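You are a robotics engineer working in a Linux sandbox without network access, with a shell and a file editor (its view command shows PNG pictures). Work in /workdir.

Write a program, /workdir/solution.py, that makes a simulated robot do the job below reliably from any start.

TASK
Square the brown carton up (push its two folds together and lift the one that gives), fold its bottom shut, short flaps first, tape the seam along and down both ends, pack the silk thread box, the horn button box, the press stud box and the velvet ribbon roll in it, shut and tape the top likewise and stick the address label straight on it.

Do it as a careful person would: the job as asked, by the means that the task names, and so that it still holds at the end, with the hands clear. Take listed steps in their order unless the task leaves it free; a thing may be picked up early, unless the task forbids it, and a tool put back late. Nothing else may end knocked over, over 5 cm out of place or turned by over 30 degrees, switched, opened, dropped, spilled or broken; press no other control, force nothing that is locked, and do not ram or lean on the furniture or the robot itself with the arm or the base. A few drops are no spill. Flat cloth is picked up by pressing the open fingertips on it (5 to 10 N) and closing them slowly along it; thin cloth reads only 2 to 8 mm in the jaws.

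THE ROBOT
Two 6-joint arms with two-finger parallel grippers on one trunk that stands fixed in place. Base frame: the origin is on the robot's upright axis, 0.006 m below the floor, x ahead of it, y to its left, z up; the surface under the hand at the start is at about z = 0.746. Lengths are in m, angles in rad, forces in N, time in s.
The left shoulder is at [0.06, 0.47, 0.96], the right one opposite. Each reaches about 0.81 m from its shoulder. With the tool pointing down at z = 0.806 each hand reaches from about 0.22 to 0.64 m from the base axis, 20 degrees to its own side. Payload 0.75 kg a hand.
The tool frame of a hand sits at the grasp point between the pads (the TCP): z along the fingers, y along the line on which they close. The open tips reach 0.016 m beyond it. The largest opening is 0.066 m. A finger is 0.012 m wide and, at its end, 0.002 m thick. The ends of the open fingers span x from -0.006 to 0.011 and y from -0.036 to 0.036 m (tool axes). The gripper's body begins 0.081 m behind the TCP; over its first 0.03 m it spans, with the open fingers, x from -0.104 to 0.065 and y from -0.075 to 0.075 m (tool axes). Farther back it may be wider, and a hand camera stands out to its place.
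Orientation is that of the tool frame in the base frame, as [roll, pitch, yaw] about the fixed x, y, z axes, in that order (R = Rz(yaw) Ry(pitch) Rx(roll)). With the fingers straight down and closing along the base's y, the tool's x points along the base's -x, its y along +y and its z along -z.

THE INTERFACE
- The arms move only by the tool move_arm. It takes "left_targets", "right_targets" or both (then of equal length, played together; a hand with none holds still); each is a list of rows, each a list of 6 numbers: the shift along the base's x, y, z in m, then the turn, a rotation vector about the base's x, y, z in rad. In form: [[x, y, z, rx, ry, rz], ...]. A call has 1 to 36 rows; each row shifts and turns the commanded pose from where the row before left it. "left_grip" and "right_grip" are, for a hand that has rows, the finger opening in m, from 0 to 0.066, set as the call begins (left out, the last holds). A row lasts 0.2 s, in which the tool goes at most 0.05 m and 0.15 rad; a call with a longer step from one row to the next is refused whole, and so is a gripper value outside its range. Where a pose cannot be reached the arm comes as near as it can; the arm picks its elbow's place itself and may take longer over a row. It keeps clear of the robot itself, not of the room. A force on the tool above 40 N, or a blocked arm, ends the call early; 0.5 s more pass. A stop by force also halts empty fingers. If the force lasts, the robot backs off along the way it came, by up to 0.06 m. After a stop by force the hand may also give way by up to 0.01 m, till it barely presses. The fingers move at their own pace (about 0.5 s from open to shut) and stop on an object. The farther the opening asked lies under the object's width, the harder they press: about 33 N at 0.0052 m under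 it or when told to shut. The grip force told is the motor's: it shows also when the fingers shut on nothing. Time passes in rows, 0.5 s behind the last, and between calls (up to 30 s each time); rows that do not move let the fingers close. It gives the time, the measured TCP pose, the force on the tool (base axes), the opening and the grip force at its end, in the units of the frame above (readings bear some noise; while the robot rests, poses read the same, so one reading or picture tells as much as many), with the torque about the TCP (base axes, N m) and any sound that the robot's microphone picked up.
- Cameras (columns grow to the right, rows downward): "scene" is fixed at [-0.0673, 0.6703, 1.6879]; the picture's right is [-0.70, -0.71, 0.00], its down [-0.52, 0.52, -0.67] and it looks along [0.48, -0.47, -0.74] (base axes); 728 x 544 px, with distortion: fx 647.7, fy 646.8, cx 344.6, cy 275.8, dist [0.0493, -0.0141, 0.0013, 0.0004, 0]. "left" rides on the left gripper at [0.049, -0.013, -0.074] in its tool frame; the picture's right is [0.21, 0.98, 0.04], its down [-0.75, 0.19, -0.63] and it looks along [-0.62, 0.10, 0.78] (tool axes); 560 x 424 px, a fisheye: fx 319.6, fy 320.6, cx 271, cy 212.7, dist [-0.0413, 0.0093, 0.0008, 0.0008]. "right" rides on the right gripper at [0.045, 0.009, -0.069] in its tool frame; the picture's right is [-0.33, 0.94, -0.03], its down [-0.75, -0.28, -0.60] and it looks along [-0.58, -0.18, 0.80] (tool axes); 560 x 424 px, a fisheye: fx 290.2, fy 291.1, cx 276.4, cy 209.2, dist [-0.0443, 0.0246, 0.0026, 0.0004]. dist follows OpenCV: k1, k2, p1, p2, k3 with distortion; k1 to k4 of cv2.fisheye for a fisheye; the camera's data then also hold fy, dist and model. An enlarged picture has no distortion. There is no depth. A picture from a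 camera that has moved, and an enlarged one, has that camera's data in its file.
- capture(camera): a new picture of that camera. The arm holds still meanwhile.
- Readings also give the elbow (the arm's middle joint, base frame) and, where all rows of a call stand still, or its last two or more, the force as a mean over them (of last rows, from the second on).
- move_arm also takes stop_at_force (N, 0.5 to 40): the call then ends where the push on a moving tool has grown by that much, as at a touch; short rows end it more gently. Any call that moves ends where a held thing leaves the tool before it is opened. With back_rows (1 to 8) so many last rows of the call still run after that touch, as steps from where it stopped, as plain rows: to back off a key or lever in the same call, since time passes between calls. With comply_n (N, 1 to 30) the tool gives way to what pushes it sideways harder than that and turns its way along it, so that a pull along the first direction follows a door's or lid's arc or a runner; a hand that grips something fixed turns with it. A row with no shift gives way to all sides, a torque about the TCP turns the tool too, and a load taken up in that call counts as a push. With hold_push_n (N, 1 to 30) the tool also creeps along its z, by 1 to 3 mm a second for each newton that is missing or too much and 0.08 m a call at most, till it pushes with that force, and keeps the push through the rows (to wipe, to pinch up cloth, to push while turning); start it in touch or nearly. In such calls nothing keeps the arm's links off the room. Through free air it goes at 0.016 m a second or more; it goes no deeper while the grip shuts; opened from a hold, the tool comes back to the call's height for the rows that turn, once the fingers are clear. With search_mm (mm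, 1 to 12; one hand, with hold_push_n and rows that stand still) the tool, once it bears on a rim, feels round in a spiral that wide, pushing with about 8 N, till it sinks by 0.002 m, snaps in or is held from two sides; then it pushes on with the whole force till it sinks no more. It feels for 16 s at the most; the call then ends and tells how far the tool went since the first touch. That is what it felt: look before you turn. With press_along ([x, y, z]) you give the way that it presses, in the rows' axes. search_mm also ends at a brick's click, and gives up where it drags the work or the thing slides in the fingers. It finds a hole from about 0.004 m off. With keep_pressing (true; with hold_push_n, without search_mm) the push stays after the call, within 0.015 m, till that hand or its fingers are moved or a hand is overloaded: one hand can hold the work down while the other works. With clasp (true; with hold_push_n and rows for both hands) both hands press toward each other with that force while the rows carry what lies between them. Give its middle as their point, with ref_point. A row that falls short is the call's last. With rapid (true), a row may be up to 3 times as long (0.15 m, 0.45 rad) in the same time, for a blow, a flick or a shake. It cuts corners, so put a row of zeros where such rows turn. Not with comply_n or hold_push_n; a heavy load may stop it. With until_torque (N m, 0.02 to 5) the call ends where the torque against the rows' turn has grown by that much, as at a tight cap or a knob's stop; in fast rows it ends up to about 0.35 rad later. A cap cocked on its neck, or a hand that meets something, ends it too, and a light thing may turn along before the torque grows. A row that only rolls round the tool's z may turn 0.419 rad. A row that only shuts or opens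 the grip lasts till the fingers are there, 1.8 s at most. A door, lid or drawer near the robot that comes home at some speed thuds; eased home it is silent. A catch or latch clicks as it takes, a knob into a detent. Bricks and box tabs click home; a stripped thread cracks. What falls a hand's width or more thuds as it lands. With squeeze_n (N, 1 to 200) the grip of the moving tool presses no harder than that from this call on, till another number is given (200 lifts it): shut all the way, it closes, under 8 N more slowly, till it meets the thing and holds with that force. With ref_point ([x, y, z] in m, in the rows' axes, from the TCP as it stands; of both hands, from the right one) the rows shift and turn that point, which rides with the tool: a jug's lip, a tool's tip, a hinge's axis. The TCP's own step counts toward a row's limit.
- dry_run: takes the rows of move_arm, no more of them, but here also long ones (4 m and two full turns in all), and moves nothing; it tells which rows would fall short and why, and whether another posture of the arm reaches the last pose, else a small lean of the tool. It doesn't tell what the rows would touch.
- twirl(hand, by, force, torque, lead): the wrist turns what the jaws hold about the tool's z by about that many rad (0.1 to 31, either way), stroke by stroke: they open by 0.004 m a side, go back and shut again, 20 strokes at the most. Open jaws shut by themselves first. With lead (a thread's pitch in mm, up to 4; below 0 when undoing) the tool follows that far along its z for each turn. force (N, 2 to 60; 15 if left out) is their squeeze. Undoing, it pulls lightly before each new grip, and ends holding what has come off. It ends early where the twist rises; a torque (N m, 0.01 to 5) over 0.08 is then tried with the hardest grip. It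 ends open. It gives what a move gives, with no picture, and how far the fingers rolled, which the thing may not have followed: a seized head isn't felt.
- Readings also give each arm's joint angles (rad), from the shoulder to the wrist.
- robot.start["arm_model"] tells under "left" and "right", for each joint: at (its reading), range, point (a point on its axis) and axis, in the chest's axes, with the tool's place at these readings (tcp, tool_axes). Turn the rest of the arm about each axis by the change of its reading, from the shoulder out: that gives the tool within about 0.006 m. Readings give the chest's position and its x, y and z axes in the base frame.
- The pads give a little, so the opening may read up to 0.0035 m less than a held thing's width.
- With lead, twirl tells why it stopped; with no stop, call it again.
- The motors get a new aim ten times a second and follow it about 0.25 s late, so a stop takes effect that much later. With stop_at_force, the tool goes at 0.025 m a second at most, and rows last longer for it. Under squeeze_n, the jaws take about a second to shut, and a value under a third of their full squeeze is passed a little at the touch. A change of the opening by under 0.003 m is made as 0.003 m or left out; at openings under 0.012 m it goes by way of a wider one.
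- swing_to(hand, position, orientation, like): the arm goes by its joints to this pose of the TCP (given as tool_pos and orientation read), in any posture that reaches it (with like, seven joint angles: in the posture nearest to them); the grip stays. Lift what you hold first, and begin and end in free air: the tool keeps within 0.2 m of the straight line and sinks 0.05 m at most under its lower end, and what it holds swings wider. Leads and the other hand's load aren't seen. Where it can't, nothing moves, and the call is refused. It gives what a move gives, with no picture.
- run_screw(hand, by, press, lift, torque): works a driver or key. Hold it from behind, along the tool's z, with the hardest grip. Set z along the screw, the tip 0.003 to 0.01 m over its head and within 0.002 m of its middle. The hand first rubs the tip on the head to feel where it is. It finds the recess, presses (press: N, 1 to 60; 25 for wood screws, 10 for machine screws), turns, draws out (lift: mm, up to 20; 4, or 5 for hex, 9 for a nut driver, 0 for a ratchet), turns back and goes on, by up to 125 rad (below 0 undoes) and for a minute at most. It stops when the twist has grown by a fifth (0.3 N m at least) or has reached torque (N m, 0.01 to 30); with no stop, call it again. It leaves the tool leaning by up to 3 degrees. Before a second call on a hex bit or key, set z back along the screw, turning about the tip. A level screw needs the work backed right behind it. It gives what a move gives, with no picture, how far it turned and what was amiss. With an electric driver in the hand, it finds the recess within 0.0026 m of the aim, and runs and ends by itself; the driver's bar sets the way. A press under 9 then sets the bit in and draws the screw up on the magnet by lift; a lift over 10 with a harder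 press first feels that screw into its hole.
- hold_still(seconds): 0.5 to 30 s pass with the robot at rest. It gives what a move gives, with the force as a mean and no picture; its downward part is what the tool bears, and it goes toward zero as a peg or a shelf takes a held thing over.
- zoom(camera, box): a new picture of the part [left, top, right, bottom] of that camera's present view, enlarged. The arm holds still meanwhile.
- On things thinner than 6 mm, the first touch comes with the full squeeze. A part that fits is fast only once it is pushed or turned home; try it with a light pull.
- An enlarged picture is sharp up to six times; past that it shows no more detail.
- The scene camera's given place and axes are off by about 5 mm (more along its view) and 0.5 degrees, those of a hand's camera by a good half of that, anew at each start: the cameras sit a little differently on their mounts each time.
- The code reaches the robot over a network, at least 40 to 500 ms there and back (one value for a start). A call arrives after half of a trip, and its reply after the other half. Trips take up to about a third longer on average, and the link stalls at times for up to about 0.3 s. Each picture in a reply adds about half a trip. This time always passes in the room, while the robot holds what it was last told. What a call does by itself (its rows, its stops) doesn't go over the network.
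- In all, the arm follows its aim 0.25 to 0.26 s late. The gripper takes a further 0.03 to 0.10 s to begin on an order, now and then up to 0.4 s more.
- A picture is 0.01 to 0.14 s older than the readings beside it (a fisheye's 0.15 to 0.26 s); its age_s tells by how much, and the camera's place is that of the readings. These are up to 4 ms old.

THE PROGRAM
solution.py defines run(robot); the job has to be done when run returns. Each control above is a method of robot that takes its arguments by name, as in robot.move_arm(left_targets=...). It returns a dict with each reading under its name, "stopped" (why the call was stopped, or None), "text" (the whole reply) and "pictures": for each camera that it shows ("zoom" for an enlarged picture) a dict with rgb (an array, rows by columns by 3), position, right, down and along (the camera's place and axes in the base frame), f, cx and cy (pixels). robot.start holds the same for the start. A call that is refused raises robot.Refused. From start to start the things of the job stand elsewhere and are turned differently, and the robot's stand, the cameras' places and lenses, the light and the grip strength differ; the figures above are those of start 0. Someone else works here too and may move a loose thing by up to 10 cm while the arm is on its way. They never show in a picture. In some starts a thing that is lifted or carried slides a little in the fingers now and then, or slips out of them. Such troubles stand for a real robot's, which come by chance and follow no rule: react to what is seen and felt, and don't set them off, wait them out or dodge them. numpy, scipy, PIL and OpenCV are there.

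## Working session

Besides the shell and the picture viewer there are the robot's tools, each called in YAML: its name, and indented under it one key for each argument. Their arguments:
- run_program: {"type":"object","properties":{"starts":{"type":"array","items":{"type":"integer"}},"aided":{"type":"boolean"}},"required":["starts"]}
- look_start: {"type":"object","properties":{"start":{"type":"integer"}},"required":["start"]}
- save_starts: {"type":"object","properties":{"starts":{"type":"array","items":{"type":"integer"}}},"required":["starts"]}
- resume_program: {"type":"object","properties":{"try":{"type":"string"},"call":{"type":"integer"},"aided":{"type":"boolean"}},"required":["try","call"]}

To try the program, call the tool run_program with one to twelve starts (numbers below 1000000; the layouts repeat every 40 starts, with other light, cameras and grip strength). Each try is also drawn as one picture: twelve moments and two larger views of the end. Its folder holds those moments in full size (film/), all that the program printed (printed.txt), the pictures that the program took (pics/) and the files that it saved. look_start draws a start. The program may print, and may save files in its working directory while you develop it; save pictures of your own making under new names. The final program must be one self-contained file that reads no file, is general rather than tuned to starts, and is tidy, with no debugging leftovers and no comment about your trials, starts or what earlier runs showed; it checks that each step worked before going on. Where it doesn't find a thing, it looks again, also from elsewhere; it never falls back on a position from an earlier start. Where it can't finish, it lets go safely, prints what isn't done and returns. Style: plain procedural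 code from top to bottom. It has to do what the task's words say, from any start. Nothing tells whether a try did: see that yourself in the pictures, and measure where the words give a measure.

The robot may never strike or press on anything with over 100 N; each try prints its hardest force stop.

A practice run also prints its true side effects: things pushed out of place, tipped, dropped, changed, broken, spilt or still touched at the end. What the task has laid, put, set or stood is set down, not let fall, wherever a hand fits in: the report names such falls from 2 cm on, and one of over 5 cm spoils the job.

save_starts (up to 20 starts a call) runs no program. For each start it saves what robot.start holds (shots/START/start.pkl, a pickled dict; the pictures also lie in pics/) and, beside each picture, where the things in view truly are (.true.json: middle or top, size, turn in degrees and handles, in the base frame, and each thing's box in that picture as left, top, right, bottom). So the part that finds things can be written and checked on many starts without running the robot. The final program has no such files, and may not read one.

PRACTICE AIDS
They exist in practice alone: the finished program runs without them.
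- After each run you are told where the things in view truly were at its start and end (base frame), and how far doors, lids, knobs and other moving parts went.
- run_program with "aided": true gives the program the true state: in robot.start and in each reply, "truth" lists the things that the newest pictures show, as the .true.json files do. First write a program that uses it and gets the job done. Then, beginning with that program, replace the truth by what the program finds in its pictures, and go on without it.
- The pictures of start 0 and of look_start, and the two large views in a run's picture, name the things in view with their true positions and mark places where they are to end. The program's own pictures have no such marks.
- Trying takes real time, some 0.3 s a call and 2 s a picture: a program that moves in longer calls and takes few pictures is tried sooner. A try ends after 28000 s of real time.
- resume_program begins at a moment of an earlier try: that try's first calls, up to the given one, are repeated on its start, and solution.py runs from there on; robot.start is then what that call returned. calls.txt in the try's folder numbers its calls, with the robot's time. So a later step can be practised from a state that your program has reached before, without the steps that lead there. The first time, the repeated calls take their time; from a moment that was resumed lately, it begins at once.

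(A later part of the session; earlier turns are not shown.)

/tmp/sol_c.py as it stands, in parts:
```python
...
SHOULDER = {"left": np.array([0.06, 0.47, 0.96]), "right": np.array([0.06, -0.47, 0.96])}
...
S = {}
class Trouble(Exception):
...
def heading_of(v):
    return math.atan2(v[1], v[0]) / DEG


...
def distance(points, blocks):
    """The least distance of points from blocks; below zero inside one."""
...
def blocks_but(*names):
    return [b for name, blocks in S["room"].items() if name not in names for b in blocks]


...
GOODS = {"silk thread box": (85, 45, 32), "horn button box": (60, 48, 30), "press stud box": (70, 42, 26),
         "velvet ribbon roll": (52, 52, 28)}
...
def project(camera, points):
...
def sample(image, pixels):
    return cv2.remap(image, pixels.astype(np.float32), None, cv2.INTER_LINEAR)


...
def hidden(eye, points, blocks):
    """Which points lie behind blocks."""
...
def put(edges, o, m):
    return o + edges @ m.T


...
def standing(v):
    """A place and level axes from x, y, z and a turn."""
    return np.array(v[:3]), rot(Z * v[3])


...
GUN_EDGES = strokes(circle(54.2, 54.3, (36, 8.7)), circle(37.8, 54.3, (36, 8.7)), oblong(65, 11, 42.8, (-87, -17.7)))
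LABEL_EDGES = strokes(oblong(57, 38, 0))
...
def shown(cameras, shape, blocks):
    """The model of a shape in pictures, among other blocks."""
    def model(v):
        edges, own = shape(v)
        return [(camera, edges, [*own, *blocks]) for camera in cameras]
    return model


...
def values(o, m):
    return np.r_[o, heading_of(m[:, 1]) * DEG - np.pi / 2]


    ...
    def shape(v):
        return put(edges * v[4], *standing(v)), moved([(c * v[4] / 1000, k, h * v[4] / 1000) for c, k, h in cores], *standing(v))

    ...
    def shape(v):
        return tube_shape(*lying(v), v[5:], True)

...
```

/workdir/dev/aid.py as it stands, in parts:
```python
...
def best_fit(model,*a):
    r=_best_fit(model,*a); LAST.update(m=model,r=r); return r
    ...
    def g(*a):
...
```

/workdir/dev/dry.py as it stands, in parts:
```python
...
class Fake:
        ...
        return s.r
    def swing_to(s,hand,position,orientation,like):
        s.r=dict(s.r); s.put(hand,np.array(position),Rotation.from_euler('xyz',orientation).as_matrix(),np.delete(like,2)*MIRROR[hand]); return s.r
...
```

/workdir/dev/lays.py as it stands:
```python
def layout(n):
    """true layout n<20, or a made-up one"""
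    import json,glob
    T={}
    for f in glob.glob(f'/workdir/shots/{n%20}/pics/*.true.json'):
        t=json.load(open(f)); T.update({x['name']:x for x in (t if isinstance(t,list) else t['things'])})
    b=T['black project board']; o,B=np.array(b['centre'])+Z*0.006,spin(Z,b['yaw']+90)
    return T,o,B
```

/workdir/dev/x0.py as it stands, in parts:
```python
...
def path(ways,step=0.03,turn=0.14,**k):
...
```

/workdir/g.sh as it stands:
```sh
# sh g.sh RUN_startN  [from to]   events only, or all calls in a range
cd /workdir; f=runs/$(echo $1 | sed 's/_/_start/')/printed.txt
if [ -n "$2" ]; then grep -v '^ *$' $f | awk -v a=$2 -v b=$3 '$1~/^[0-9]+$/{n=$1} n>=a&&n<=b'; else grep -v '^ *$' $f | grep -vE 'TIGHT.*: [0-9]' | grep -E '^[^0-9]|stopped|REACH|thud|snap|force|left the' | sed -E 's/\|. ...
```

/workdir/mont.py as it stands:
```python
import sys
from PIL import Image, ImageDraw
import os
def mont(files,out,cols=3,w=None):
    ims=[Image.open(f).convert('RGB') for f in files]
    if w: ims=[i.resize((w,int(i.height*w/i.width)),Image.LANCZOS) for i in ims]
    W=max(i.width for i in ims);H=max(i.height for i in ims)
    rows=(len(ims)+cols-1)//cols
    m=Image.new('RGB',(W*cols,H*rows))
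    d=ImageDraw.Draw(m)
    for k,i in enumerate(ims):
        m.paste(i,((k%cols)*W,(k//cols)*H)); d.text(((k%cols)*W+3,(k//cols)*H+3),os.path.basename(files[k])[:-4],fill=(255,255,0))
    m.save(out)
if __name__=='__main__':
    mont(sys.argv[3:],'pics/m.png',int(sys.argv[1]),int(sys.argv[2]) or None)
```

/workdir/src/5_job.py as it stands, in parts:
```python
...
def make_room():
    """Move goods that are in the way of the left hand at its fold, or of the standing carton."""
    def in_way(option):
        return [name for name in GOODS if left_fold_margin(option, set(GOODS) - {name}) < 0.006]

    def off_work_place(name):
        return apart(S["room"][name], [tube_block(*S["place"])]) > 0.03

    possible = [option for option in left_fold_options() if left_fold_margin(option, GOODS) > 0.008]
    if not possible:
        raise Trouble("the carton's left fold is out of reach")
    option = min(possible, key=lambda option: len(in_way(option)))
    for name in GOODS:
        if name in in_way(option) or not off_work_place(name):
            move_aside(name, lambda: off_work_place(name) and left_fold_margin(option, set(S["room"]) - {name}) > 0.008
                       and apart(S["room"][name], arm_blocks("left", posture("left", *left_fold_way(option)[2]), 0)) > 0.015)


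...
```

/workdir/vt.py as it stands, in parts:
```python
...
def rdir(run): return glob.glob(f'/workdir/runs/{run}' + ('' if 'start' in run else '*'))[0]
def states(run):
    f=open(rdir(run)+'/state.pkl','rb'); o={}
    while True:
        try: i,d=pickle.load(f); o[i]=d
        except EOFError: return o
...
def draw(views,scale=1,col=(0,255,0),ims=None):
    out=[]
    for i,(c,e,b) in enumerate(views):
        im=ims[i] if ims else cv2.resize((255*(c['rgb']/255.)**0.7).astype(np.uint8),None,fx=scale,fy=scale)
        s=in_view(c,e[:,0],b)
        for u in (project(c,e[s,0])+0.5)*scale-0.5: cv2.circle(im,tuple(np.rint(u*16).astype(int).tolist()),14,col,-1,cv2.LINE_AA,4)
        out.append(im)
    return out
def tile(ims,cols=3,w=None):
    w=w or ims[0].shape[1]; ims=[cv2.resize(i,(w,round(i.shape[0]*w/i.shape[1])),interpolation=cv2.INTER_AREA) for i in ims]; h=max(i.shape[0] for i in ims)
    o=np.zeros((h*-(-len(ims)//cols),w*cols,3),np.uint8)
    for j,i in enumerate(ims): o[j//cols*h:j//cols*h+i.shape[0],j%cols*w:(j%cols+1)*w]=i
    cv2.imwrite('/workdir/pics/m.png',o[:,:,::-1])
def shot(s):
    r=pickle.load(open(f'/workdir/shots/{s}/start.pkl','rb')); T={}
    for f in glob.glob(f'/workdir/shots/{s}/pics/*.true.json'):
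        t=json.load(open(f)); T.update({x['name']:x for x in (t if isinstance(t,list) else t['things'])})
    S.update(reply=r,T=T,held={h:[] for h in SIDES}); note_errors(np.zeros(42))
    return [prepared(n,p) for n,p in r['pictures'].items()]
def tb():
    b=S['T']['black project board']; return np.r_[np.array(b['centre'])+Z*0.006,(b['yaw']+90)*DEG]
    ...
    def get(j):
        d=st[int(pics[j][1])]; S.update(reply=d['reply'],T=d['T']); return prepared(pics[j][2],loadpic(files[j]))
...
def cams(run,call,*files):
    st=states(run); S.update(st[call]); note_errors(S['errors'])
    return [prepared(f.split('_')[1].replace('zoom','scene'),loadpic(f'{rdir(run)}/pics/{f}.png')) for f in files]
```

```bash
cd /workdir; cat dev/aid.py; ls; ls runs | tail -12; ls shots | head -30
```

```text
def tblock(n):
    t=S['T'][n]; return [(np.array(t['centre']),rot(Z*t['yaw']*D),np.array(t['size'])/2)]
def I(v): return str(np.round(v).astype(int).tolist()).replace(' ','')
def skew(): return S['board'][0]-tboard()[0]
def dry_survey():
    o,B=S['board']=tboard(); S['gun']=gunframe(); S['label']=o+B@[.08,.3,.075],B
    S['room']={'board':[block(o,B,(-200,-600,-100),(600,600,0))],'feeder':[block(o,B,(42,240,0),(165,360,76))],'label':[block(o,B,(22,262,72),(137,338,77))],
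      'leaflet':[block(o+B@[0.2,0,-0.012],B@rot(Y*30*D),(0,-280,0),(100,340,300))],'gun':gun_blocks(*gunframe())}
    for n in GOODS: S['room'][n]=tblock(n)
    S['flat']=flat() if 'brown carton left wall' in S['T'] else (o+B@[0.005,0.18,0],B); dry_find_flat()
def dry_find_flat(): S['room']['walls']=[block(*S['flat'],(-126,-362,0),(126,0,12))]
RNG=None
def dry_find_carton(*free):
    if RNG and len(free)==2:
        c,k=S['carton']; note_carton(c+RNG.normal(0,0.008,3)*[1,1,0],spin(Z,RNG.normal(0,2))@k,S['flaps'],S['shear'])
def dry_find_lying(): return *S['room']['walls'][0][:2],0
def off_survey(r): return 'board',I((S['board'][0]-tboard()[0])*1000),'zero',I(ZERO['left']*1000),I(ZERO['right']*1000)
def off_find_flat(r): return I((S['flat'][0]-skew()-flat()[0])*1000),
def off_find_gun(r): t=S['T']['red tape gun']; return I((S['gun'][0]-skew()-t['centre']+Z*.029)*1000),round(heading_of(S['gun'][1][:,0])-t['yaw'])
def off_find_label(r): return I((S['label'][0]-skew()-S['T']['address label']['centre'])*1000),
def off_find_good(r,n,side):
    a,b=S['room'][n][0],tblock(n)[0]; return n[:5],I((a[0]-skew()-b[0])*1000),round((heading_of(a[1][:,0])-S['T'][n]['yaw']+90)%180-90)*('roll' not in n),I((a[2]-b[2])*2000),'t',S['T'][n]['tilt']
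def off_find_lying(r): return I((r[0]-skew()-tcarton()[0])*1000),round(r[2])
def off_find_carton(r,*a):
    c,k=S['carton']; up=c[2]-S['board'][0][2]>0.08; names=('back','left','front','right') if up else ('front','left','back','right'); F=S['fresh']; e=[]; f=[]
    for i,n in enumerate(names):
        w='brown carton'+('' if n=='front' else f' {n} wall'); fl=f"brown carton {n} {'bottom' if up else 'top'} flap"
        if w in F: e.append((wall_frame(c,k,i,S['shear'])[0]-skew()-F[w]['centre'])[:2]*1000)
        f.append(f"{S['flaps'][i]:.0f}"+('?' if fl not in F else f"({F[fl]['now']:.0f})" if abs(F[fl]['now']-S['flaps'][i])>3 else ''))
    return I(np.mean(e,0)),round(np.abs(e).max()),'at',I((c-S['place'][0])[:2]*1000),round(heading_of(S['place'][1].T@k[:,0])),'sh',round(S['shear']),'fl',*f
def off_find_roller(r):
    t=S['T']['red tape gun']; p,m=pose('right'); G0=m@S['roller'][1]
    h=np.array(t['handles'][0]) if 'handles' in t else None
    def res(v):
        G=rot(v)@G0; r=[np.arccos(G[2,2])-t['tilt']*D,np.cross(G[:,0],[np.cos(t['yaw']*D),np.sin(t['yaw']*D),0])[2],*(v*0.02)]
        return r+(list((h-t['centre']-G@[-0.094,-0.017,0])/0.095) if h is not None else list(np.cross(G[:,1],G0[:,1])*0.2))
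    s=least_squares(res,np.zeros(3)); G=rot(s.x)@G0; R=t['centre']+G@[0.141,-0.051,0]+skew()
    return I(np.degrees(rotvec(G0.T@G))),I(S['carton'][1].T@(p+m@S['roller'][0]-R)*1000),'slip',I(np.degrees(rotvec(S['roller'][1]@GUN_GRASP)))
def off_seen_tape(r,*a): return ' '.join('-' if v!=v else f'{v*100:.0f}' for v in r),
def dry_seen_tape(*a): return np.ones(3)
_look=look
def look(*a,**k): return [] if DRY else _look(*a,**k)
_fit=fit; _best_fit=best_fit; LAST={}
def fit(model,*a):
    r=_fit(model,*a); LAST.update(m=model,r=r); return r
def best_fit(model,*a):
    r=_best_fit(model,*a); LAST.update(m=model,r=r); return r
def overlay(name):
    ims=[]
    for c,e,b in LAST['m'](LAST['r'][0]):
        sc=480/c['rgb'].shape[1]; im=cv2.resize((255*(c['rgb']/255.)**0.7).astype(np.uint8),(480,round(c['rgb'].shape[0]*sc)),interpolation=cv2.INTER_AREA)
        for u in (project(c,e[in_view(c,e[:,0],b),0])+0.5)*sc-0.5: cv2.circle(im,tuple(np.rint(u*16).astype(int).tolist()),10,(0,255,0),-1,cv2.LINE_AA,4)
        ims.append(cv2.resize(im,(480,362)))
    cv2.imwrite(f"v{S['robot'].n:03d}_{name}.jpg",np.hstack(ims)[:,:,::-1])
def hook(name):
    f=globals()[name]
    def g(*a):
        if DRY: return globals().get('dry_'+name,lambda *a:None)(*a)
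        S['fresh']={}; t=time.process_time(); LAST.clear()
        try: r=f(*a)
        finally:
            if LAST: overlay(name[5:])
        try: o=globals()['off_'+name](r,*a)
        except Exception as e: o=(str(r)[:30] if name!='find_board' else '',)
        say(name[5:],*((f"q{LAST['r'][2].mean():.2f}/{len(LAST['r'][2])}",) if LAST else ()),*o,*([f'{time.process_time()-t:.0f}s'] if time.process_time()-t>8 else [])); return r
    globals()[name]=g
for _n in [n for n in globals() if n=='survey' or n.startswith(('find_','seen_'))]: hook(_n)
STAGES='survey square stand brace seal1 turn open silk horn press velvet seal2 label end'.split()
class Done(Exception): pass
def staged(first='survey',last='end'):
    def stage(n):
        if STAGES.index(n)<STAGES.index(first): return False
        S.update(staged=S['robot'].n,stagename=n); S['robot'].dump(); print('STAGE',n,'at',S['robot'].n)
        if STAGES.index(n)>STAGES.index(last): raise Done
        return True
    try:
        for n,(_,*step) in zip(STAGES,STEPS):
            if stage(n):
                if DRY: step[0](*step[1:])
                elif not attempt(*step): print('GAVE UP',n); return
        stage('end')
    except Done: pass
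_choose=choose
def choose(what,options,score,enough=0.015,least=0.002):
    t=time.time(); b=_choose(what,options,score,enough,least); s=score(b)
    if s<enough or time.time()-t>3: print(f'   TIGHT {what}: {s*1000:.0f} ({time.time()-t:.0f}s)')
    return b
_margin=margin; CALLS=[]
def margin(side,poses,opening=0.0,near=None,**o):
    v=_margin(side,poses,opening,near,**o); CALLS.append((v,side,poses,opening,near,o)); del CALLS[:-1500]; return v
def explain(side,poses,opening,near,o):
    global LOW,HIGH
    out=[]; bad=0
    for j,at in enumerate(poses):
        lo,hi=LOW,HIGH; LOW,HIGH=lo-9,hi+9; q=posture(side,*at); LOW,HIGH=lo,hi; qq=postures(side,poses)[1]; q=qq[j] if qq else q
        if q is None: d=np.linalg.norm(at[0]-at[1]@(Z*HAND+TIP)-SHOULDER[side]); out.append(f'far{d*1000:.0f}'); bad=max(bad,d-0.59); continue
        s=np.minimum(q-LOW,HIGH-q); c={f'q{s.argmin()}={q[s.argmin()]:.2f}':slack(side,q)}; sk=set(S['room'])
        c['robot']=clearance(side,q,opening,skip=sk,beside=o.get('beside',()))
        if near: c['near']=clearance(side,q,opening,skip=sk,near=near[j])
        for n in S['room']:
            if n not in o.get('skip',()): c[n]=clearance(side,q,opening,skip=sk-{n},touch=o.get('touch',()))
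        n=min(c,key=c.get); out.append(f'{n}:{c[n]*1000:.0f}' if c[n]<0.012 else f'({q[3]:.1f},{q[4]:.1f},{q[5]:.1f})' if j in(0,len(poses)-1) else '.'); bad=max(bad,0.012-c[n])
    return bad,side[0]+' z'+str(poses[0][1][:,2].round(2))+' '+' '.join(out)
def why(n=3):
    for side in SIDES:
        for b,t in sorted(explain(*c[1:]) for c in CALLS if c[1]==side and c[0]<0.012)[:n]: print('   WHY',t)
_choose2=choose
def choose(what,options,score,enough=0.015,least=0.002):
    if not isinstance(options,type(x for x in ())) or 'flaps' not in what and 'turn the' not in what: CALLS.clear()
    try: b=_choose2(what,options,score,enough,least)
    except Trouble:
        if os.environ.get('W'): why()
        raise
    finally: CALLS.clear()
    if os.environ.get('W') and score(b)<enough: why(1)
    return b
_move=move
def slowly(n):
    """split the next moves into single poses, for n calls"""
    global move
    left=[n]
    def f(l=None,r=None,**k):
        l=k.pop('left',l); r=k.pop('right',r)
        if k.get('step')==0.045: return _move(l,r,**k)
        for i in range(len(l or r)):
            _move(l and [l[i]],r and [r[i]],**k); left[0]-=1
            if left[0]==0: peek(S['carton'][0]+Z*0.08,0.13); raise Done
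        return True
    move=f
b.sh
bak
c.sh
d.sh
dev
e.sh
g.sh
m.sh
mm.sh
mont.py
p.sh
pics
q.sh
r.py
runs
s.sh
shots
show_truth.py
solution.py
src
st.py
start0
tools.py
v.sh
vt.py
w.sh
z.sh
086_start12
086_start3
086_start9
087_start7
088_start7
089_start7
090_start7
091_start13
092_start12
092_start17
092_start5
092_start8
0
1
10
11
12
13
14
15
16
17
18
19
2
3
4
5
6
7
8
9
```

```bash
cd /workdir; python3 mont.py 3 560 shots/13/pics/000_scene.png shots/4/pics/000_scene.png shots/1/pics/000_scene.png shots/3/pics/000_scene.png shots/14/pics/000_scene.png shots/6/pics/000_scene.png; cat > /tmp/l.py <<'EOF'
exec(open('/workdir/vt.py').read()); exec(open('/workdir/dev/lays.py').read())
for n in range(20):
    T,o,B=layout(n)
    f=o+B@[0.005,0.18,0]
    print(n,(o*1000).round().astype(int),round(heading_of(B[:,0])),'dL',round(np.linalg.norm((f-SHOULDER['left'])[:2])*1000),*[g[:4]+str(((np.array(T[g]['centre'])-o)@B*1000)[:2].round().astype(int))+str(round((T[g]['yaw']-heading_of(B[:,0])+90)%180-90)) for g in GOODS if g in T])
print([k for k in T if 'carton' not in k])
EOF
python3 /tmp/l.py | sed -E 's/ +/ /g'
```

```text
0 [ 469 -283 758] 0 dL 707 silk[-114 119]58 horn[-140 365]-88 pres[ 58 426]-30 velv[-61 265]62
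1 [ 419 -157 745] -11 dL 602 silk[-115 264]-82 horn[-132 365]-88 pres[-24 366]-8 velv[-23 222]13
2 [ 420 -164 757] 0 dL 583 silk[-132 264]-90 horn[-74 413]-33 pres[ 60 421]78 velv[-43 243]-25
3 [ 522 -234 758] 2 dL 698 silk[-126 254]33 horn[-118 361]67 pres[-28 368]18 velv[-28 271]18
4 [ 483 -283 757] -5 dL 726 silk[-132 270]-4 horn[-119 388]-68 pres[ 29 407]77 velv[-14 267]88
5 [483 -93 745] 12 dL 549 silk[-148 291]-77 horn[-118 410]-54 pres[-31 394]-50 velv[-43 290]37
6 [ 469 -148 761] -12 dL 632 silk[-123 252]77 horn[-127 411]82 pres[-36 326]56 velv[-36 239]43
7 [ 450 -178 753] -6 dL 626 silk[-143 315]22 horn[-112 421]-82 pres[ 52 417]35 velv[-52 308]29
8 [ 485 -198 759] 7 dL 637 silk[-130 239]-88 horn[-109 367]81 pres[-18 355]54 velv[-27 225]22
9 [ 441 -153 743] -3 dL 594 silk[-114 294]38 horn[-86 394]90 pres[103 418]-16 velv[-29 280]53
10 [ 464 -194 743] -1 dL 636 silk[-152 241]-72 horn[-117 383]13 pres[ 60 419]51 velv[-39 275]-88
11 [ 482 -305 752] -3 dL 738 silk[-94 230]-82 horn[-133 330]50 pres[ 10 421]28 velv[-61 317]28
12 [ 403 -207 761] -10 dL 628 silk[-130 262]50 horn[-87 426]8 pres[-37 330]81 velv[-51 247]-55
13 [ 390 -405 759] -15 dL 799 silk[-135 306]76 horn[-127 415]0 pres[-45 378]-67 velv[-61 248]-23
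14 [ 479 -331 748] -5 dL 762 silk[-160 241]-83 horn[-136 405]-26 pres[-19 381]-73 velv[-37 286]85
15 [ 482 -172 749] -13 dL 661 silk[-138 278]-38 horn[-133 389]28 pres[ -9 382]0 velv[-45 249]1
16 [ 479 -136 742] 2 dL 597 silk[-129 266]-90 horn[-58 372]-69 pres[-151 156]74 velv[-38 226]87
17 [ 504 -105 756] 14 dL 569 silk[-106 232]-19 horn[-142 403]-79 pres[ 48 402]16 velv[-19 268]75
18 [ 456 -226 752] 1 dL 652 silk[-130 265]-90 horn[-139 375]-81 pres[-45 381]77 velv[-22 274]73
19 [ 458 -123 745] 13 dL 552 silk[-134 297]-75 horn[-116 404]-76 pres[-38 396]34 velv[-42 217]-27
['silk thread box', 'horn button box', 'press stud box', 'velvet ribbon roll', 'address label', 'label feeder', 'black project board']
```

View /workdir/pics/m.png

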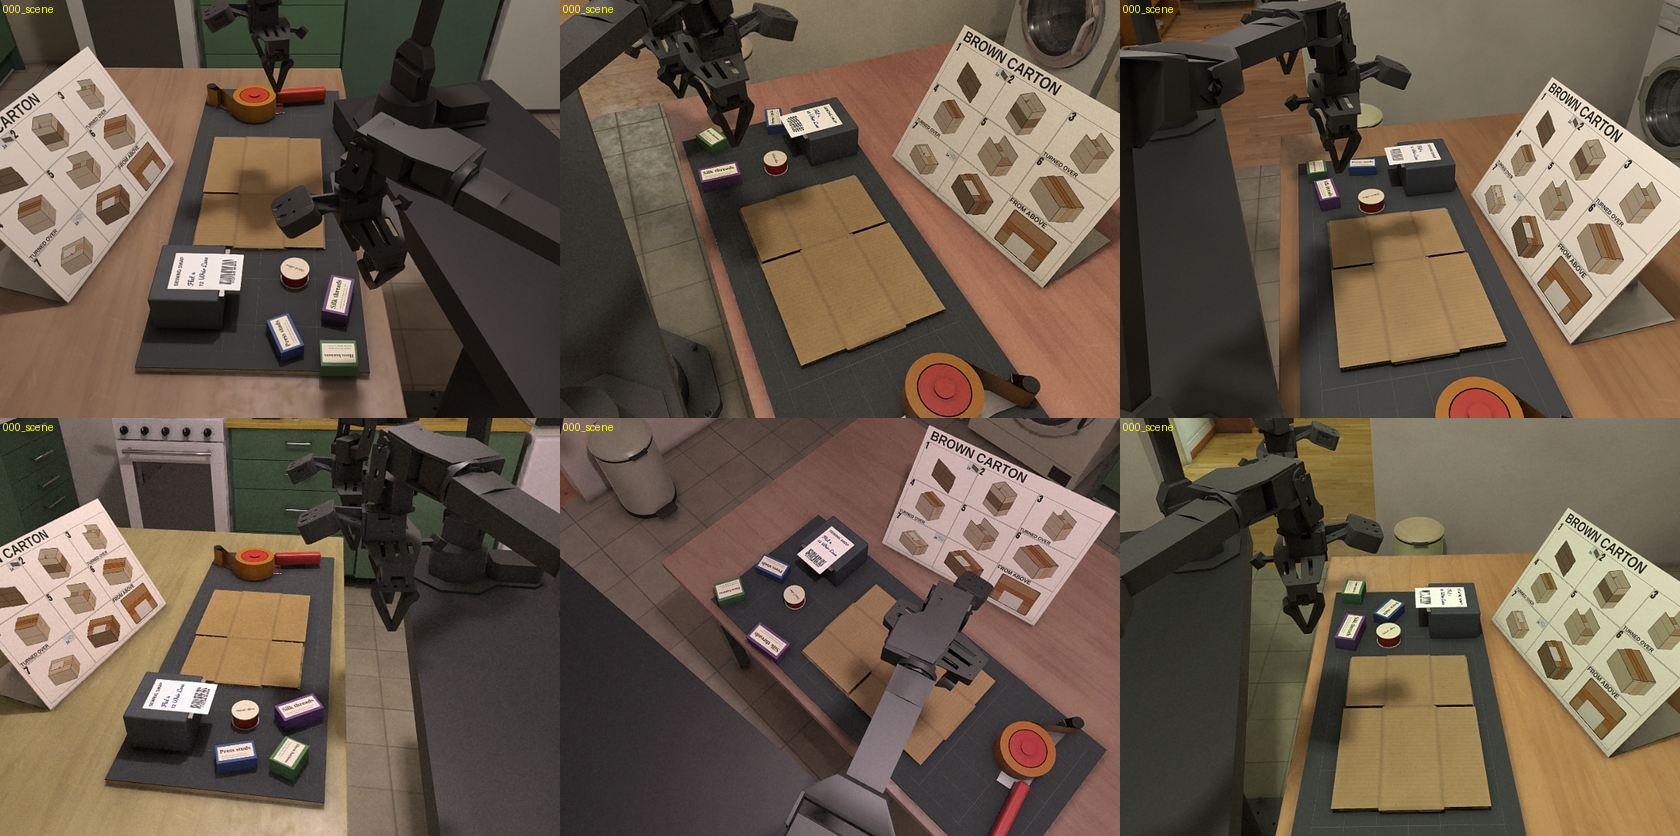

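```bash
cd /workdir; sh g.sh 092_5 103 145 | cut -c1-150; echo; sh g.sh 092_17 100 135 | cut -c1-190
```

```text
103 L[372 108 835] e[2 -1 3] F[-3 5 2] 
104 R[494 -292 834] e[2 0 1] F[-4 -1 2] 
 flat q0.70/248 [1,0,0] 
109 L[375 86 767] e[1 0 4] F[-5 6 2] R[491 -292 763] e[0 0 1] F[1 -1 2] 
110 L[379 81 747] e[4 -4 13] F[-9 11 17] R[494 -292 745] e[2 1 11] F[-15 -6 21] 
111 L[377 83 748] e[2 -3 3] F[5 -4 -3] R[492 -293 746] e[1 0 -1] F[6 2 -5] 
Trouble: stopped in row 15 (left hand): the force on the tool passed its limit at 40 N (the readings are from after the stop); the commanded pose is n
112 L[385 68 748] e[0 0 0] F[3 -3 1] R[492 -287 746] e[0 0 0] F[-3 -3 2] stopped in row 15 (left hand): the force on the tool passed its limit at 40 N
113 R[493 -289 746] e[1 -2 0] F[-1 -2 0] g15.7 | W2 c[462,-26,747] y-77 t0 
114 R[487 -307 831] e[-2 0 -2] F[-2 0 -5] g16.0 | W2 c[461,-27,747] y-77 t0 
115 R[486 -307 829] e[0 -1 -2] F[0 -1 2] g16.0 
116 L[386 68 748] e[1 0 0] F[3 -2 0] g16.0 | W2 c[464,-28,747] y-78 t0 
117 L[378 93 827] e[-3 3 -6] F[7 -6 -5] g16.0 
118 L[376 95 824] e[-2 2 -3] F[-3 3 2] g16.0 
 flat q0.70/251 [0,0,0] 
123 L[360 101 832] e[-2 0 -1] F[7 -7 -3] 
125 R[480 -301 834] e[-1 0 1] F[8 1 -2] 
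 flat q0.79/292 [0,0,0] 
130 L[367 76 765] e[0 -1 2] F[-5 5 4] R[480 -301 762] e[0 0 -1] F[3 0 4] 
131 L[370 71 748] e[4 -6 13] 2d F[-10 11 18] R[485 -301 748] e[4 1 13] F[-14 -5 19] 
132 L[368 74 748] e[1 -3 3] F[5 -5 -3] R[480 -302 749] e[-1 0 0] F[7 2 -5] 
133 L[378 57 749] e[4 10 4] F[-16 28 18] R[479 -293 749] e[14 -27 0] 3d F[14 -19 -3] | W2 c[457,-33,747] y-73 t0 
134 L[370 66 788] e[0 5 -8] F[6 -4 -7] R[465 -227 864] e[3 -6 1] F[0 -4 -3] | W62 c[452,-23,767] y-72 t11 
135 L[372 64 943] e[3 3 3] F[-3 6 -4] R[434 -72 878] e[7 -12 -6] 2d F[-6 -13 -4] | W135 c[434,48,844] y-64 t70 
137 L[371 64 795] e[2 1 -1] F[1 -1 3] R[444 -136 896] e[-1 -2 2] F[-4 -3 -4] | W104 c[457,-17,774] y-69 t15 
138 L[364 90 791] e[0 -1 -2] F[6 -6 -4] | W92 c[457,-19,747] y-68 t0 
139 R[451 -174 892] e[-1 -1 -2] F[8 6 -2] 
140 L[361 110 852] e[1 0 -2] F[5 -5 -5] R[458 -205 943] e[-1 -3 -1] F[0 0 -4] 
142 R[242 -311 1084] e[1 0 0] F[4 3 4] g65.6 
 lying q0.60/950 [0,-1,0] 2 
STAGE stand at 146

105 L[347 95 846] e[1 1 2] F[-4 6 1] g66.1 
 good q0.77/148 silk [0,-1,2] 0 [-1,-1,0] t 0 
110 L[346 95 806] e[-1 1 1] F[1 -2 2] g66.1 
111 L[346 95 776] e[0 1 1] F[2 -1 3] g66.1 
112 L[345 96 774] e[-1 2 -1] F[0 0 3] g43.7 
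113 L[346 94 826] e[0 0 1] F[-1 1 -6] g43.7 
114 L[315 132 822] e[0 1 -1] F[1 -3 2] g43.7 
115 L[314 134 774] e[-1 2 3] F[-2 1 9] g43.7 
116 L[315 133 772] e[0 1 1] F[1 -2 3] g55.6 
117 L[316 132 844] e[0 0 1] F[-1 0 -4] g55.6 
118 L[381 93 843] e[-2 3 -1] F[0 1 3] 
119 R[521 -305 842] e[0 1 -2] F[2 0 4] 
 flat q0.77/259 [-1,-1,0] 
124 L[389 67 777] e[0 0 3] F[-4 5 2] R[521 -304 773] e[-1 1 -1] F[1 0 2] 
125 L[393 62 759] e[4 -5 13] F[-7 7 15] R[525 -303 758] e[3 3 12] F[-11 -4 19] 
126 L[390 65 760] e[1 -2 4] F[3 -3 -4] R[521 -304 760] e[0 1 -1] F[8 1 -5] 
127 L[400 49 759] e[4 12 3] F[-14 26 15] R[521 -297 760] e[17 -32 0] 4d F[16 -20 -4] | W2 c[484,-37,758] y-71 t0 
128 L[392 58 802] e[-1 7 -5] F[3 -2 -6] R[502 -230 874] e[4 -6 1] F[0 -4 -5] | W62 c[478,-25,780] y-69 t11 
129 L[393 56 954] e[2 4 3] F[-2 6 -3] R[463 -76 891] e[7 -9 -4] F[-6 -12 -2] | W135 c[455,44,856] y-62 t70 
Trouble: stopped in row 9 (left hand): the force on the tool passed its limit at 49 N (the readings are from after the stop); the commanded pose is now the measured one
131 L[398 42 953] e[0 0 0] F[-5 4 1] R[472 -127 899] e[0 0 0] F[-4 -5 0] stopped in row 9 (left hand): the force on the tool passed its limit at 49 N (the readings are fr
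132 R[472 -127 898] e[0 0 0] F[-3 -4 0] g16.0 | W110 c[459,36,859] y-62 t74 
133 R[472 -127 898] e[0 0 0] F[-3 -4 0] g16.0 
134 R[473 -129 897] e[2 -2 -2] F[2 0 4] g15.8 | W108 c[459,36,859] y-62 t74 
135 L[398 42 954] e[0 0 1] F[-3 2 0] g16.0 | W107 c[467,35,859] y-65 t73 
```

```bash
cd /workdir; C=330 sh g.sh 092_5 548 600 | cut -c1-330 | awk '{print substr($0,1,200)}' | sed -n '1,200p' | grep -nE 'Trouble|REACH|^5(5[2-9]|6[0-3]) ' | cut -c1-220; G=Trouble C=400 sh g.sh 092_5
```

```text
5:552 R[471 -268 986] e[3 -7 -1] 3d F[10 -1 -4] g21.8 
6:553 R[469 -266 985] e[3 -8 -2] 3d F[11 -1 -5] g21.8 heard: rip 
7:554 R[464 -259 1005] e[3 -9 -7] 3d F[4 -3 -9] g22.4 heard: rip 
8:555 R[468 -262 1041] e[0 -1 -8] F[9 3 -3] g21.8 heard: rip 
9:556 R[433 -217 1014] e[7 -13 -8] 6d F[13 -2 -5] g25.6 heard: rip | W91 c[430,-108,798] y-54 
10:557 L[331 -99 857] e[1 -4 -14] F[3 -3 1] g65.6 | W91 c[410,-80,798] y-52 
11:558 L[323 -65 880] e[-1 2 -32] F[4 -7 -4] g65.6 | W91 c[389,-47,798] y-52 
12:559 L[323 -63 876] e[0 2 -4] F[-2 2 2] g65.6 
13:561 L[397 -89 879] e[0 2 1] F[-11 9 -1] | W91 c[388,-47,798] y-52 
14:562 L[398 -93 854] e[1 -2 13] F[-1 1 10] | W91 c[389,-47,797] y-52 
15:563 L[401 -97 855] e[3 -7 13] 4d F[-1 5 23] | W91 c[389,-48,797] y-52 
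31:Trouble: the tape doesn't take
Trouble: stopped in row 15 (left hand): the force on the tool passed its limit at 40 N (the readings are from after the stop); the commanded pose is now the measured one
Trouble: the tape doesn't take
Trouble: the tape doesn't take
Trouble: a hand fell short
Trouble: a hand fell short
Trouble: the tape gun can't be found
Trouble: stopped in row 6 (right hand): the force on the tool passed its limit at 40 N (the readings are from after the stop); the commanded pose is now the measured one
Trouble: stopped in row 6 (right hand): the force on the tool passed its limit at 42 N (the readings are from after the stop); the commanded pose is now the measured one
Trouble: the tape gun can't be found
Trouble: stopped in row 1 (right hand): the force on the tool passed its limit at 46 N (the readings are from after the stop); the commanded pose is now the measured one
Trouble: stopped in row 6 (right hand): the force on the tool passed its limit at 43 N (the readings are from after the stop); the commanded pose is now the measured one
```

```bash
cd /workdir; sh g.sh 092_5 | grep -B3 -A1 REACH | head -12; python3 - <<'EOF'
exec(open('/workdir/vt.py').read())
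st=states('092_start5')
for i in sorted(st):
    if 'out of reach' in st[i]['reply']['text']:
        t=st[i]['reply']['text']; print(i,t[:t.find('time:')][:500]); 
        for j in (i-1,i): print(j,st[j]['reply']['right_joint angles'],st[j]['right']['q'],st[j]['load'])
        break
EOF
```

```text
636 R[241 54 1016] e[2 -2 0] F[1 -10 -1] g25.0 heard: snap 
Trouble: the tape doesn't take
Trouble: a hand fell short
653 R[618 -594 1313] e[0 0 0] F[10 -6 -1] g21.8 REACH right hand out of reach, approached as far as the arm can: row 5 (row 5: the arm can't take that pose from this post
Trouble: a hand fell short
654 R[618 -595 1312] e[0 0 0] F[4 0 -5] g21.8 REACH right hand out of reach, approached as far as the arm can: row 1 (row 1: the arm can't take that pose from this postur
 carton q0.58/784 [1,0] 2 at [-80,183] 15 sh 0 fl 90 92 88 93(90) 
653 
652 [0.07, 0.07, 0.0, 1.379, 0.23, 0.295, 1.562] [ 1.79  0.67  1.21 -1.32  1.51  0.73] {'left': None, 'right': 'gun'}
653 [-0.241, -0.005, 0.0, 1.468, 0.716, 0.026, 1.531] [-0.23 -0.01  1.47  0.69  0.02  1.53] {'left': None, 'right': 'gun'}
```

```bash
cd /workdir; sh g.sh 092_12 | head -12; ls runs/092_start12/ | head -20; ls runs/092_start12/pics | grep png | sed -n 22,40p | tr '\n' ' '
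```

```text
STAGE survey at 0
 board q0.71/944 18s 
 gun q0.79/74 [-2,8,0] -1 
Trouble: the address label can't be found
 board q0.68/951 15s 
 gun q0.79/73 [-2,9,0] -1 
Trouble: the address label can't be found
 board q0.72/949 17s 
 gun q0.55/195 [-2,0,-1] -2 
Trouble: the address label can't be found
 board q0.68/950 16s 
 gun q0.55/190 [-2,1,-1] -2 
calls.txt
film
film.png
pics
printed.txt
solution.py
state.pkl
v008_board.jpg
v080_gun.jpg
v099_label.jpg
v099_y.jpg
v113_board.jpg
v185_gun.jpg
v204_label.jpg
v204_y.jpg
v218_board.jpg
v287_gun.jpg
v306_label.jpg
v306_y.jpg
v320_board.jpg
082_left.png 085_left.png 089_left.png 094_left.png 095_right.png 096_zoom.png 099_left.png 100_right.png 101_zoom.png 103_left.png 104_right.png 105_zoom.png 108_left.png 109_right.png 110_zoom.png 114_left.png 115_right.png 116_zoom.png 119_left.png 
```

```bash
cd /workdir; grep -nE 'capture|zoom' runs/092_start12/calls.txt | sed -n 22,34p | cut -c1-90; python3 - <<'EOF'
exec(open('/workdir/vt.py').read())
cs=cams('092_start12',80,'094_left','095_right','096_zoom')
for c in cs[:2]:
    print(c['name'],c['position'],[round(distance(c['position'][None],[b]),3) for b in c['robot']], c['free'].mean())
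    e=put(GUN_EDGES,*S['gun'])[:,0] if c['name']=='right' else put(LABEL_EDGES,*S['label'])[:,0]
    print([hidden(c['position'],e,[b]).sum() for b in c['robot']], (sample(c['free'],project(c,e)[None])[0]>0.9).sum(), len(e), c['mount'][0])
tile([np.uint8(c['rgb']*(0.4+0.6*c['free'][...,None])) for c in cs[:2]],2,400)
EOF
```

```text
73:73 194.7 s capture
74:74 194.8 s capture
75:75 194.9 s zoom
78:78 198.4 s capture
79:79 198.5 s capture
80:80 198.6 s zoom
82:82 199.8 s capture
83:83 199.8 s capture
84:84 199.9 s zoom
87:87 203.1 s capture
88:88 203.2 s capture
89:89 203.3 s zoom
92:92 208.3 s capture
left [0.33 0.2  1.06] [0.282, 0.53, 0.247, 0.656, 0.628, 0.679, 0.679, 0.681, 0.666, 0.645, 0.655, 0.669, 0.672] 0.66699374
[np.int64(0), np.int64(0), np.int64(0), np.int64(0), np.int64(0), np.int64(0), np.int64(0), np.int64(0), np.int64(0), np.int64(0), np.int64(0), np.int64(0), np.int64(0)] 54 54 [ 0.06 -0.01 -0.09]
right [ 0.2  -0.48  1.05] [0.227, 0.572, 0.807, 0.048, 0.584, 0.626, 0.595, 0.653, 0.613, 0.598, 0.61, 0.626, 0.639] 0.8962559
[np.int64(0), np.int64(0), np.int64(0), np.int64(0), np.int64(0), np.int64(0), np.int64(0), np.int64(0), np.int64(0), np.int64(0), np.int64(0), np.int64(0), np.int64(0)] 116 116 [-0.05  0.01 -0.09]
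```

View /workdir/pics/m.png

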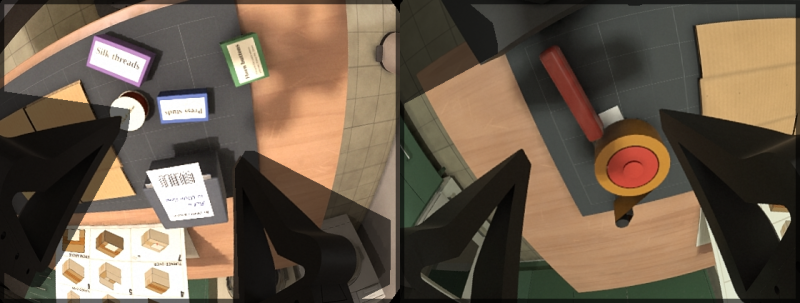

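```bash
cd /workdir; python3 - <<'EOF'
exec(open('/workdir/vt.py').read())
for s in range(20):
    cs=shot(s)
    print(s,*[f"{c['name'][0]} {(c['mount'][0]*1000).round().astype(int)} {c['mount'][1][:,2].round(2)} {c.get('model','')[:4]} f{c['f']:.0f} {c['rgb'].shape[1]} fr{c['free'].mean():.2f} |" for c in sorted(cs,key=lambda c:c['name']) if c['name']!='scene'], np.round(S['reply']['left_orientation'],1),np.round(S['reply']['right_orientation'],1))
EOF
```

```text
0 l [ 47 -14 -88] [-0.62  0.1   0.78] fish f320 560 fr0.61 | r [ 40   9 -84] [-0.58 -0.18  0.8 ] fish f290 560 fr0.61 | [-3.1 -0.   3.1] [-3.1 -0.   3.1]
1 l [ 48 -12 -84] [-0.63  0.14  0.76] fish f306 560 fr0.61 | r [ 43  16 -86] [-0.62 -0.11  0.78] fish f316 560 fr0.59 | [ 3.1 -0.   3.1] [-3.1 -0.  -3.1]
2 l [ 52  -9 -87] [-0.5   0.2   0.84] fish f312 560 fr0.67 | r [ 46  17 -89] [-0.61 -0.22  0.77] fish f303 560 fr0.62 | [ 3.1 -0.  -3.1] [-3.1 -0.   3.1]
3 l [ 46  -7 -87] [-0.56  0.2   0.8 ] fish f306 560 fr0.63 | r [ 49  14 -89] [-0.53 -0.19  0.83] fish f302 560 fr0.64 | [ 3.1 -0.   3.1] [-3.1 -0.  -3.1]
4 l [ 44 -16 -87] [-0.52  0.18  0.84] fish f308 560 fr0.62 | r [ 42  18 -86] [-0.63 -0.23  0.75] fish f294 560 fr0.60 | [ 3.1 -0.  -3.1] [-3.1 -0.  -3.1]
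5 l [ 45 -15 -89] [-0.52  0.09  0.85] fish f287 560 fr0.62 | r [ 49  19 -86] [-0.59 -0.14  0.8 ] fish f298 560 fr0.62 | [ 3.1 -0.  -3.1] [-3.1 -0.  -3.1]
6 l [ 50 -12 -89] [-0.5   0.2   0.85] fish f307 560 fr0.64 | r [ 49  13 -89] [-0.6  -0.2   0.78] fish f297 560 fr0.65 | [ 3.1 -0.   3.1] [-3.1 -0.   3.1]
7 l [ 49 -15 -84] [-0.62  0.2   0.76] fish f310 560 fr0.63 | r [ 43  10 -84] [-0.58 -0.12  0.8 ] fish f305 560 fr0.61 | [ 3.1 -0.   3.1] [-3.1 -0.   3.1]
8 l [ 53 -10 -89] [-0.6   0.16  0.78] fish f292 560 fr0.64 | r [ 45  10 -85] [-0.63 -0.1   0.77] fish f283 560 fr0.61 | [ 3.1 -0.   3.1] [-3.1 -0.   3.1]
9 l [ 53 -12 -85] [-0.56  0.16  0.81] fish f270 560 fr0.65 | r [ 45  14 -85] [-0.54 -0.11  0.84] fish f295 560 fr0.62 | [ 3.1 -0.  -3.1] [-3.1 -0.  -3.1]
10 l [ 51 -16 -85] [-0.51  0.12  0.85] fish f312 560 fr0.66 | r [ 41  15 -84] [-0.59 -0.11  0.8 ] fish f279 560 fr0.60 | [ 3.1 -0.   3.1] [-3.1 -0.   3.1]
11 l [ 46 -11 -83] [-0.58  0.21  0.78] fish f306 560 fr0.62 | r [ 43  14 -85] [-0.61 -0.19  0.77] fish f297 560 fr0.61 | [-3.1 -0.   3.1] [-3.1 -0.   3.1]
12 l [ 56 -12 -89] [-0.52  0.16  0.84] fish f296 560 fr0.67 | r [ 42  14 -89] [-0.55 -0.13  0.83] fish f307 560 fr0.60 | [ 3.1 -0.   3.1] [-3.1 -0.   3.1]
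13 l [ 50 -14 -85] [-0.53  0.2   0.82] fish f287 560 fr0.64 | r [ 44  11 -90] [-0.62 -0.2   0.76] fish f308 560 fr0.62 | [ 3.1 -0.   3.1] [-3.1 -0.  -3.1]
14 l [ 49 -17 -85] [-0.59  0.12  0.8 ] fish f302 560 fr0.63 | r [ 42  14 -85] [-0.53 -0.11  0.84] fish f285 560 fr0.62 | [-3.1 -0.   3.1] [-3.1 -0.  -3.1]
15 l [ 46 -19 -87] [-0.58  0.17  0.79] fish f295 560 fr0.61 | r [ 47  19 -87] [-0.59 -0.18  0.78] fish f315 560 fr0.61 | [ 3.1 -0.   3.1] [-3.1 -0.  -3.1]
16 l [ 45 -14 -86] [-0.51  0.17  0.84] fish f288 560 fr0.64 | r [ 43  12 -85] [-0.61 -0.2   0.77] fish f282 560 fr0.62 | [ 3.1 -0.   3.1] [-3.1 -0.  -3.1]
17 l [ 47 -12 -85] [-0.51  0.13  0.85] fish f317 560 fr0.64 | r [ 50  11 -85] [-0.52 -0.21  0.83] fish f285 560 fr0.65 | [ 3.1 -0.   3.1] [-3.1 -0.   3.1]
18 l [ 50 -16 -84] [-0.59  0.21  0.78] fish f298 560 fr0.64 | r [ 42  10 -87] [-0.51 -0.15  0.85] fish f279 560 fr0.62 | [ 3.1 -0.   3.1] [-3.1 -0.   3.1]
19 l [ 52 -10 -85] [-0.53  0.15  0.84] fish f304 560 fr0.66 | r [ 46  18 -85] [-0.56 -0.12  0.82] fish f308 560 fr0.62 | [ 3.1 -0.  -3.1] [-3.1 -0.  -3.1]
```

```bash
cd /workdir; cat >> vt.py <<'EOF'
def at_call(run,call,n=3):
    """the cameras of the n pictures taken up to this call"""
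    calls=[int(l.split()[0]) for l in open(rdir(run)+'/calls.txt') if l.split()[-1] in('capture','zoom')]
    files=[os.path.basename(f)[:-4] for f in sorted(glob.glob(rdir(run)+'/pics/*.png'),key=lambda f:int(os.path.basename(f).split('_')[0])) if '/000_' not in f]
    m=list(zip(calls[::-1],files[::-1]))[::-1]
    return cams(run,call,*[f for c,f in m if c<=call][-n:])
EOF
python3 - <<'EOF'
exec(open('/workdir/vt.py').read())
cs=at_call('092_start12',80)
for c in cs[:2]:
    print(c['name'],c['position'],[round(distance(c['position'][None],[b]),3) for b in c['robot']][:5], c['free'].mean())
    e=put(GUN_EDGES,*S['gun'])[:,0] if c['name']=='right' else put(LABEL_EDGES,*S['label'])[:,0]
    print([int(hidden(c['position'],e,[b]).sum()) for b in c['robot']], (sample(c['free'],project(c,e)[None])[0]>0.9).sum(), len(e), c['mount'][0])
cs=at_call('092_start12',84)
for signed in (True,False):
  for sub in ([0],[1],[2],[0,1,2]):
    m=shown([cs[i] for i in sub],lambda v: (put(LABEL_EDGES[:, ::-1], *standing(v)), []),blocks_but("leaflet","board"))
    v,_,f=best_fit(m,[values(*S['label'])],np.diag([0.015, 0.015, 0.001, 0.08])**2,signed); print(signed,sub,v,f.mean().round(2),len(f))
tile(draw(m(v)),3,500)
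EOF
```

```text
left [0.33 0.2  1.06] [0.282, 0.53, 0.247, 0.656, 0.628] 0.665625
[0, 0, 0, 0, 0, 0, 0, 0, 0, 0, 0, 0, 0] 54 54 [ 0.06 -0.01 -0.09]
right [ 0.12 -0.46  1.01] [0.193, 0.511, 0.798, np.float64(-0.017), 0.596] 0.6034619
[0, 0, 0, 116, 0, 0, 0, 0, 0, 0, 0, 0, 0] 113 116 [ 0.04  0.01 -0.09]
True [0] [ 0.53  0.07  0.83 -0.18] 0.59 54
True [1] [ 0.53  0.08  0.83 -0.18] 0.0 1
True [2] [ 0.53  0.07  0.83 -0.19] 0.75 54
True [0, 1, 2] [ 0.53  0.07  0.83 -0.19] 0.48 108
False [0] [ 0.53  0.07  0.83 -0.18] 0.68 54
False [1] [ 0.53  0.08  0.83 -0.18] 0.0 1
False [2] [ 0.53  0.07  0.83 -0.19] 0.85 54
False [0, 1, 2] [ 0.53  0.07  0.83 -0.19] 0.53 108
```

View /workdir/pics/m.png

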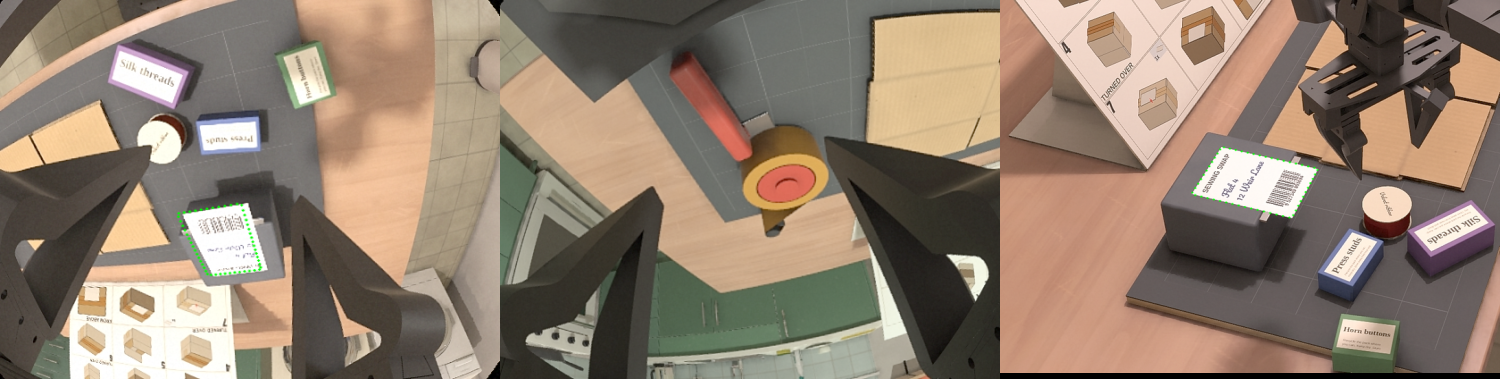

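```bash
cd /workdir; python3 - <<'EOF'
exec(open('/workdir/vt.py').read())
np.set_printoptions(precision=1)
for s in range(0,20):
    shot(s); T=S['T']
    if 'address label' in T:
        o,b=standing(tb()); print(s,((T['address label']['centre']-o)@b*1000).round().astype(int),(np.array(T['address label']['size'])*1000).round().astype(int)[:2],end='; ')
print()
for call in (84,89,94,99,189,194):
    cs=at_call('092_start12',call); T=S['T']; L=np.array(T['address label']['centre'])
    out=[]
    for sub in ([0],[2],[0,2]):
        m=shown([cs[i] for i in sub],lambda v: (put(LABEL_EDGES[:, ::-1], *standing(v)), []),blocks_but("leaflet","board"))
        v,_,f=best_fit(m,[values(*S['label'])],np.diag([0.015, 0.015, 0.001 if len(sub)<2 else 0.006, 0.08])**2,True); out+=[(v[:3]-L)*1000,f.mean().round(2)]
    print(call,'board',(S['board'][0]-tb()[:3])*1000,*out)
    if call in (84,189): print(S['errors']*1000)
EOF
```

```text
0 [ 82 299  75] [ 76 114]; 1 [ 81 299  75] [ 76 114]; 2 [ 78 300  75] [ 76 114]; 3 [ 80 300  76] [ 76 114]; 4 [ 80 300  75] [ 76 114]; 5 [ 81 300  75] [ 76 114]; 6 [ 82 300  75] [ 76 114]; 7 [ 78 301  75] [ 76 114]; 8 [ 79 301  75] [ 76 114]; 9 [ 78 301  75] [ 76 114]; 10 [ 79 300  75] [ 76 114]; 11 [ 77 300  75] [ 76 114]; 12 [ 80 300  75] [ 76 114]; 13 [ 84 299  75] [ 76 114]; 14 [ 82 299  75] [ 76 114]; 15 [ 78 301  75] [ 76 114]; 16 [ 81 299  75] [ 76 114]; 17 [ 79 301  76] [ 76 114]; 18 [ 79 301  75] [ 76 114]; 19 [ 81 299  75] [ 76 114]; 
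84 board [-4.1  2.  -2.7] [-2.6 -1.7 -1.9] 0.59 [-5.1 -9.1 -2.5] 0.75 [-8.8  1.7  8. ] 0.59
[  4.2   2.8  -3.6  -3.6  -3.4  -0.6 -17.2   0.7   5.   35.5   0.5  -9.5   1.9  -0.3   1.9   6.4  -0.7  -0.1   5.    3.    2.8  -0.1   0.9   0.1  -4.4  -2.9  -0.5  -6.5  34.5  14.2   0.4   1.8  -2.2
   1.2   3.   -0.  -11.6 -17.6   3.    6.1 -10.4   5.7]
89 board [-4.1  2.  -2.7] [-2.2 -1.5 -1.9] 0.53 [-4.8 -9.4 -2.6] 0.76 [-7.9  2.3  6.4] 0.49
94 board [-4.1  2.  -2.7] [-2.1 -1.  -2.1] 0.67 [-5.  -9.4 -2.6] 0.77 [-8.  -1.9  4.8] 0.74
99 board [-4.1  2.  -2.7] [-2.4 -3.1 -2.3] 0.58 [-5.4 -8.5 -2.7] 0.9 [-4.   4.   4.5] 0.53
189 board [-3.8  2.1 -2.8] [-2.1 -1.4 -1.9] 0.61 [-4.8 -9.2 -2.5] 0.75 [-8.3  2.   8.2] 0.54
[  4.    2.8  -3.8  -4.1  -2.8  -0.6 -16.6   1.    5.3  35.7   0.4  -8.8   2.1  -0.4   1.9   6.1  -0.8  -0.1   5.2   3.1   2.9  -0.1   0.5   0.1  -4.9  -2.9  -0.8  -6.5  34.3  14.1   0.5   2.   -2.3
   1.3   3.1  -0.  -12.4 -17.9   3.2   6.6 -11.4   5.9]
194 board [-3.8  2.1 -2.8] [-1.6 -1.4 -1.7] 0.64 [-4.7 -9.2 -2.6] 0.77 [-5.   1.7  2.8] 0.6
```

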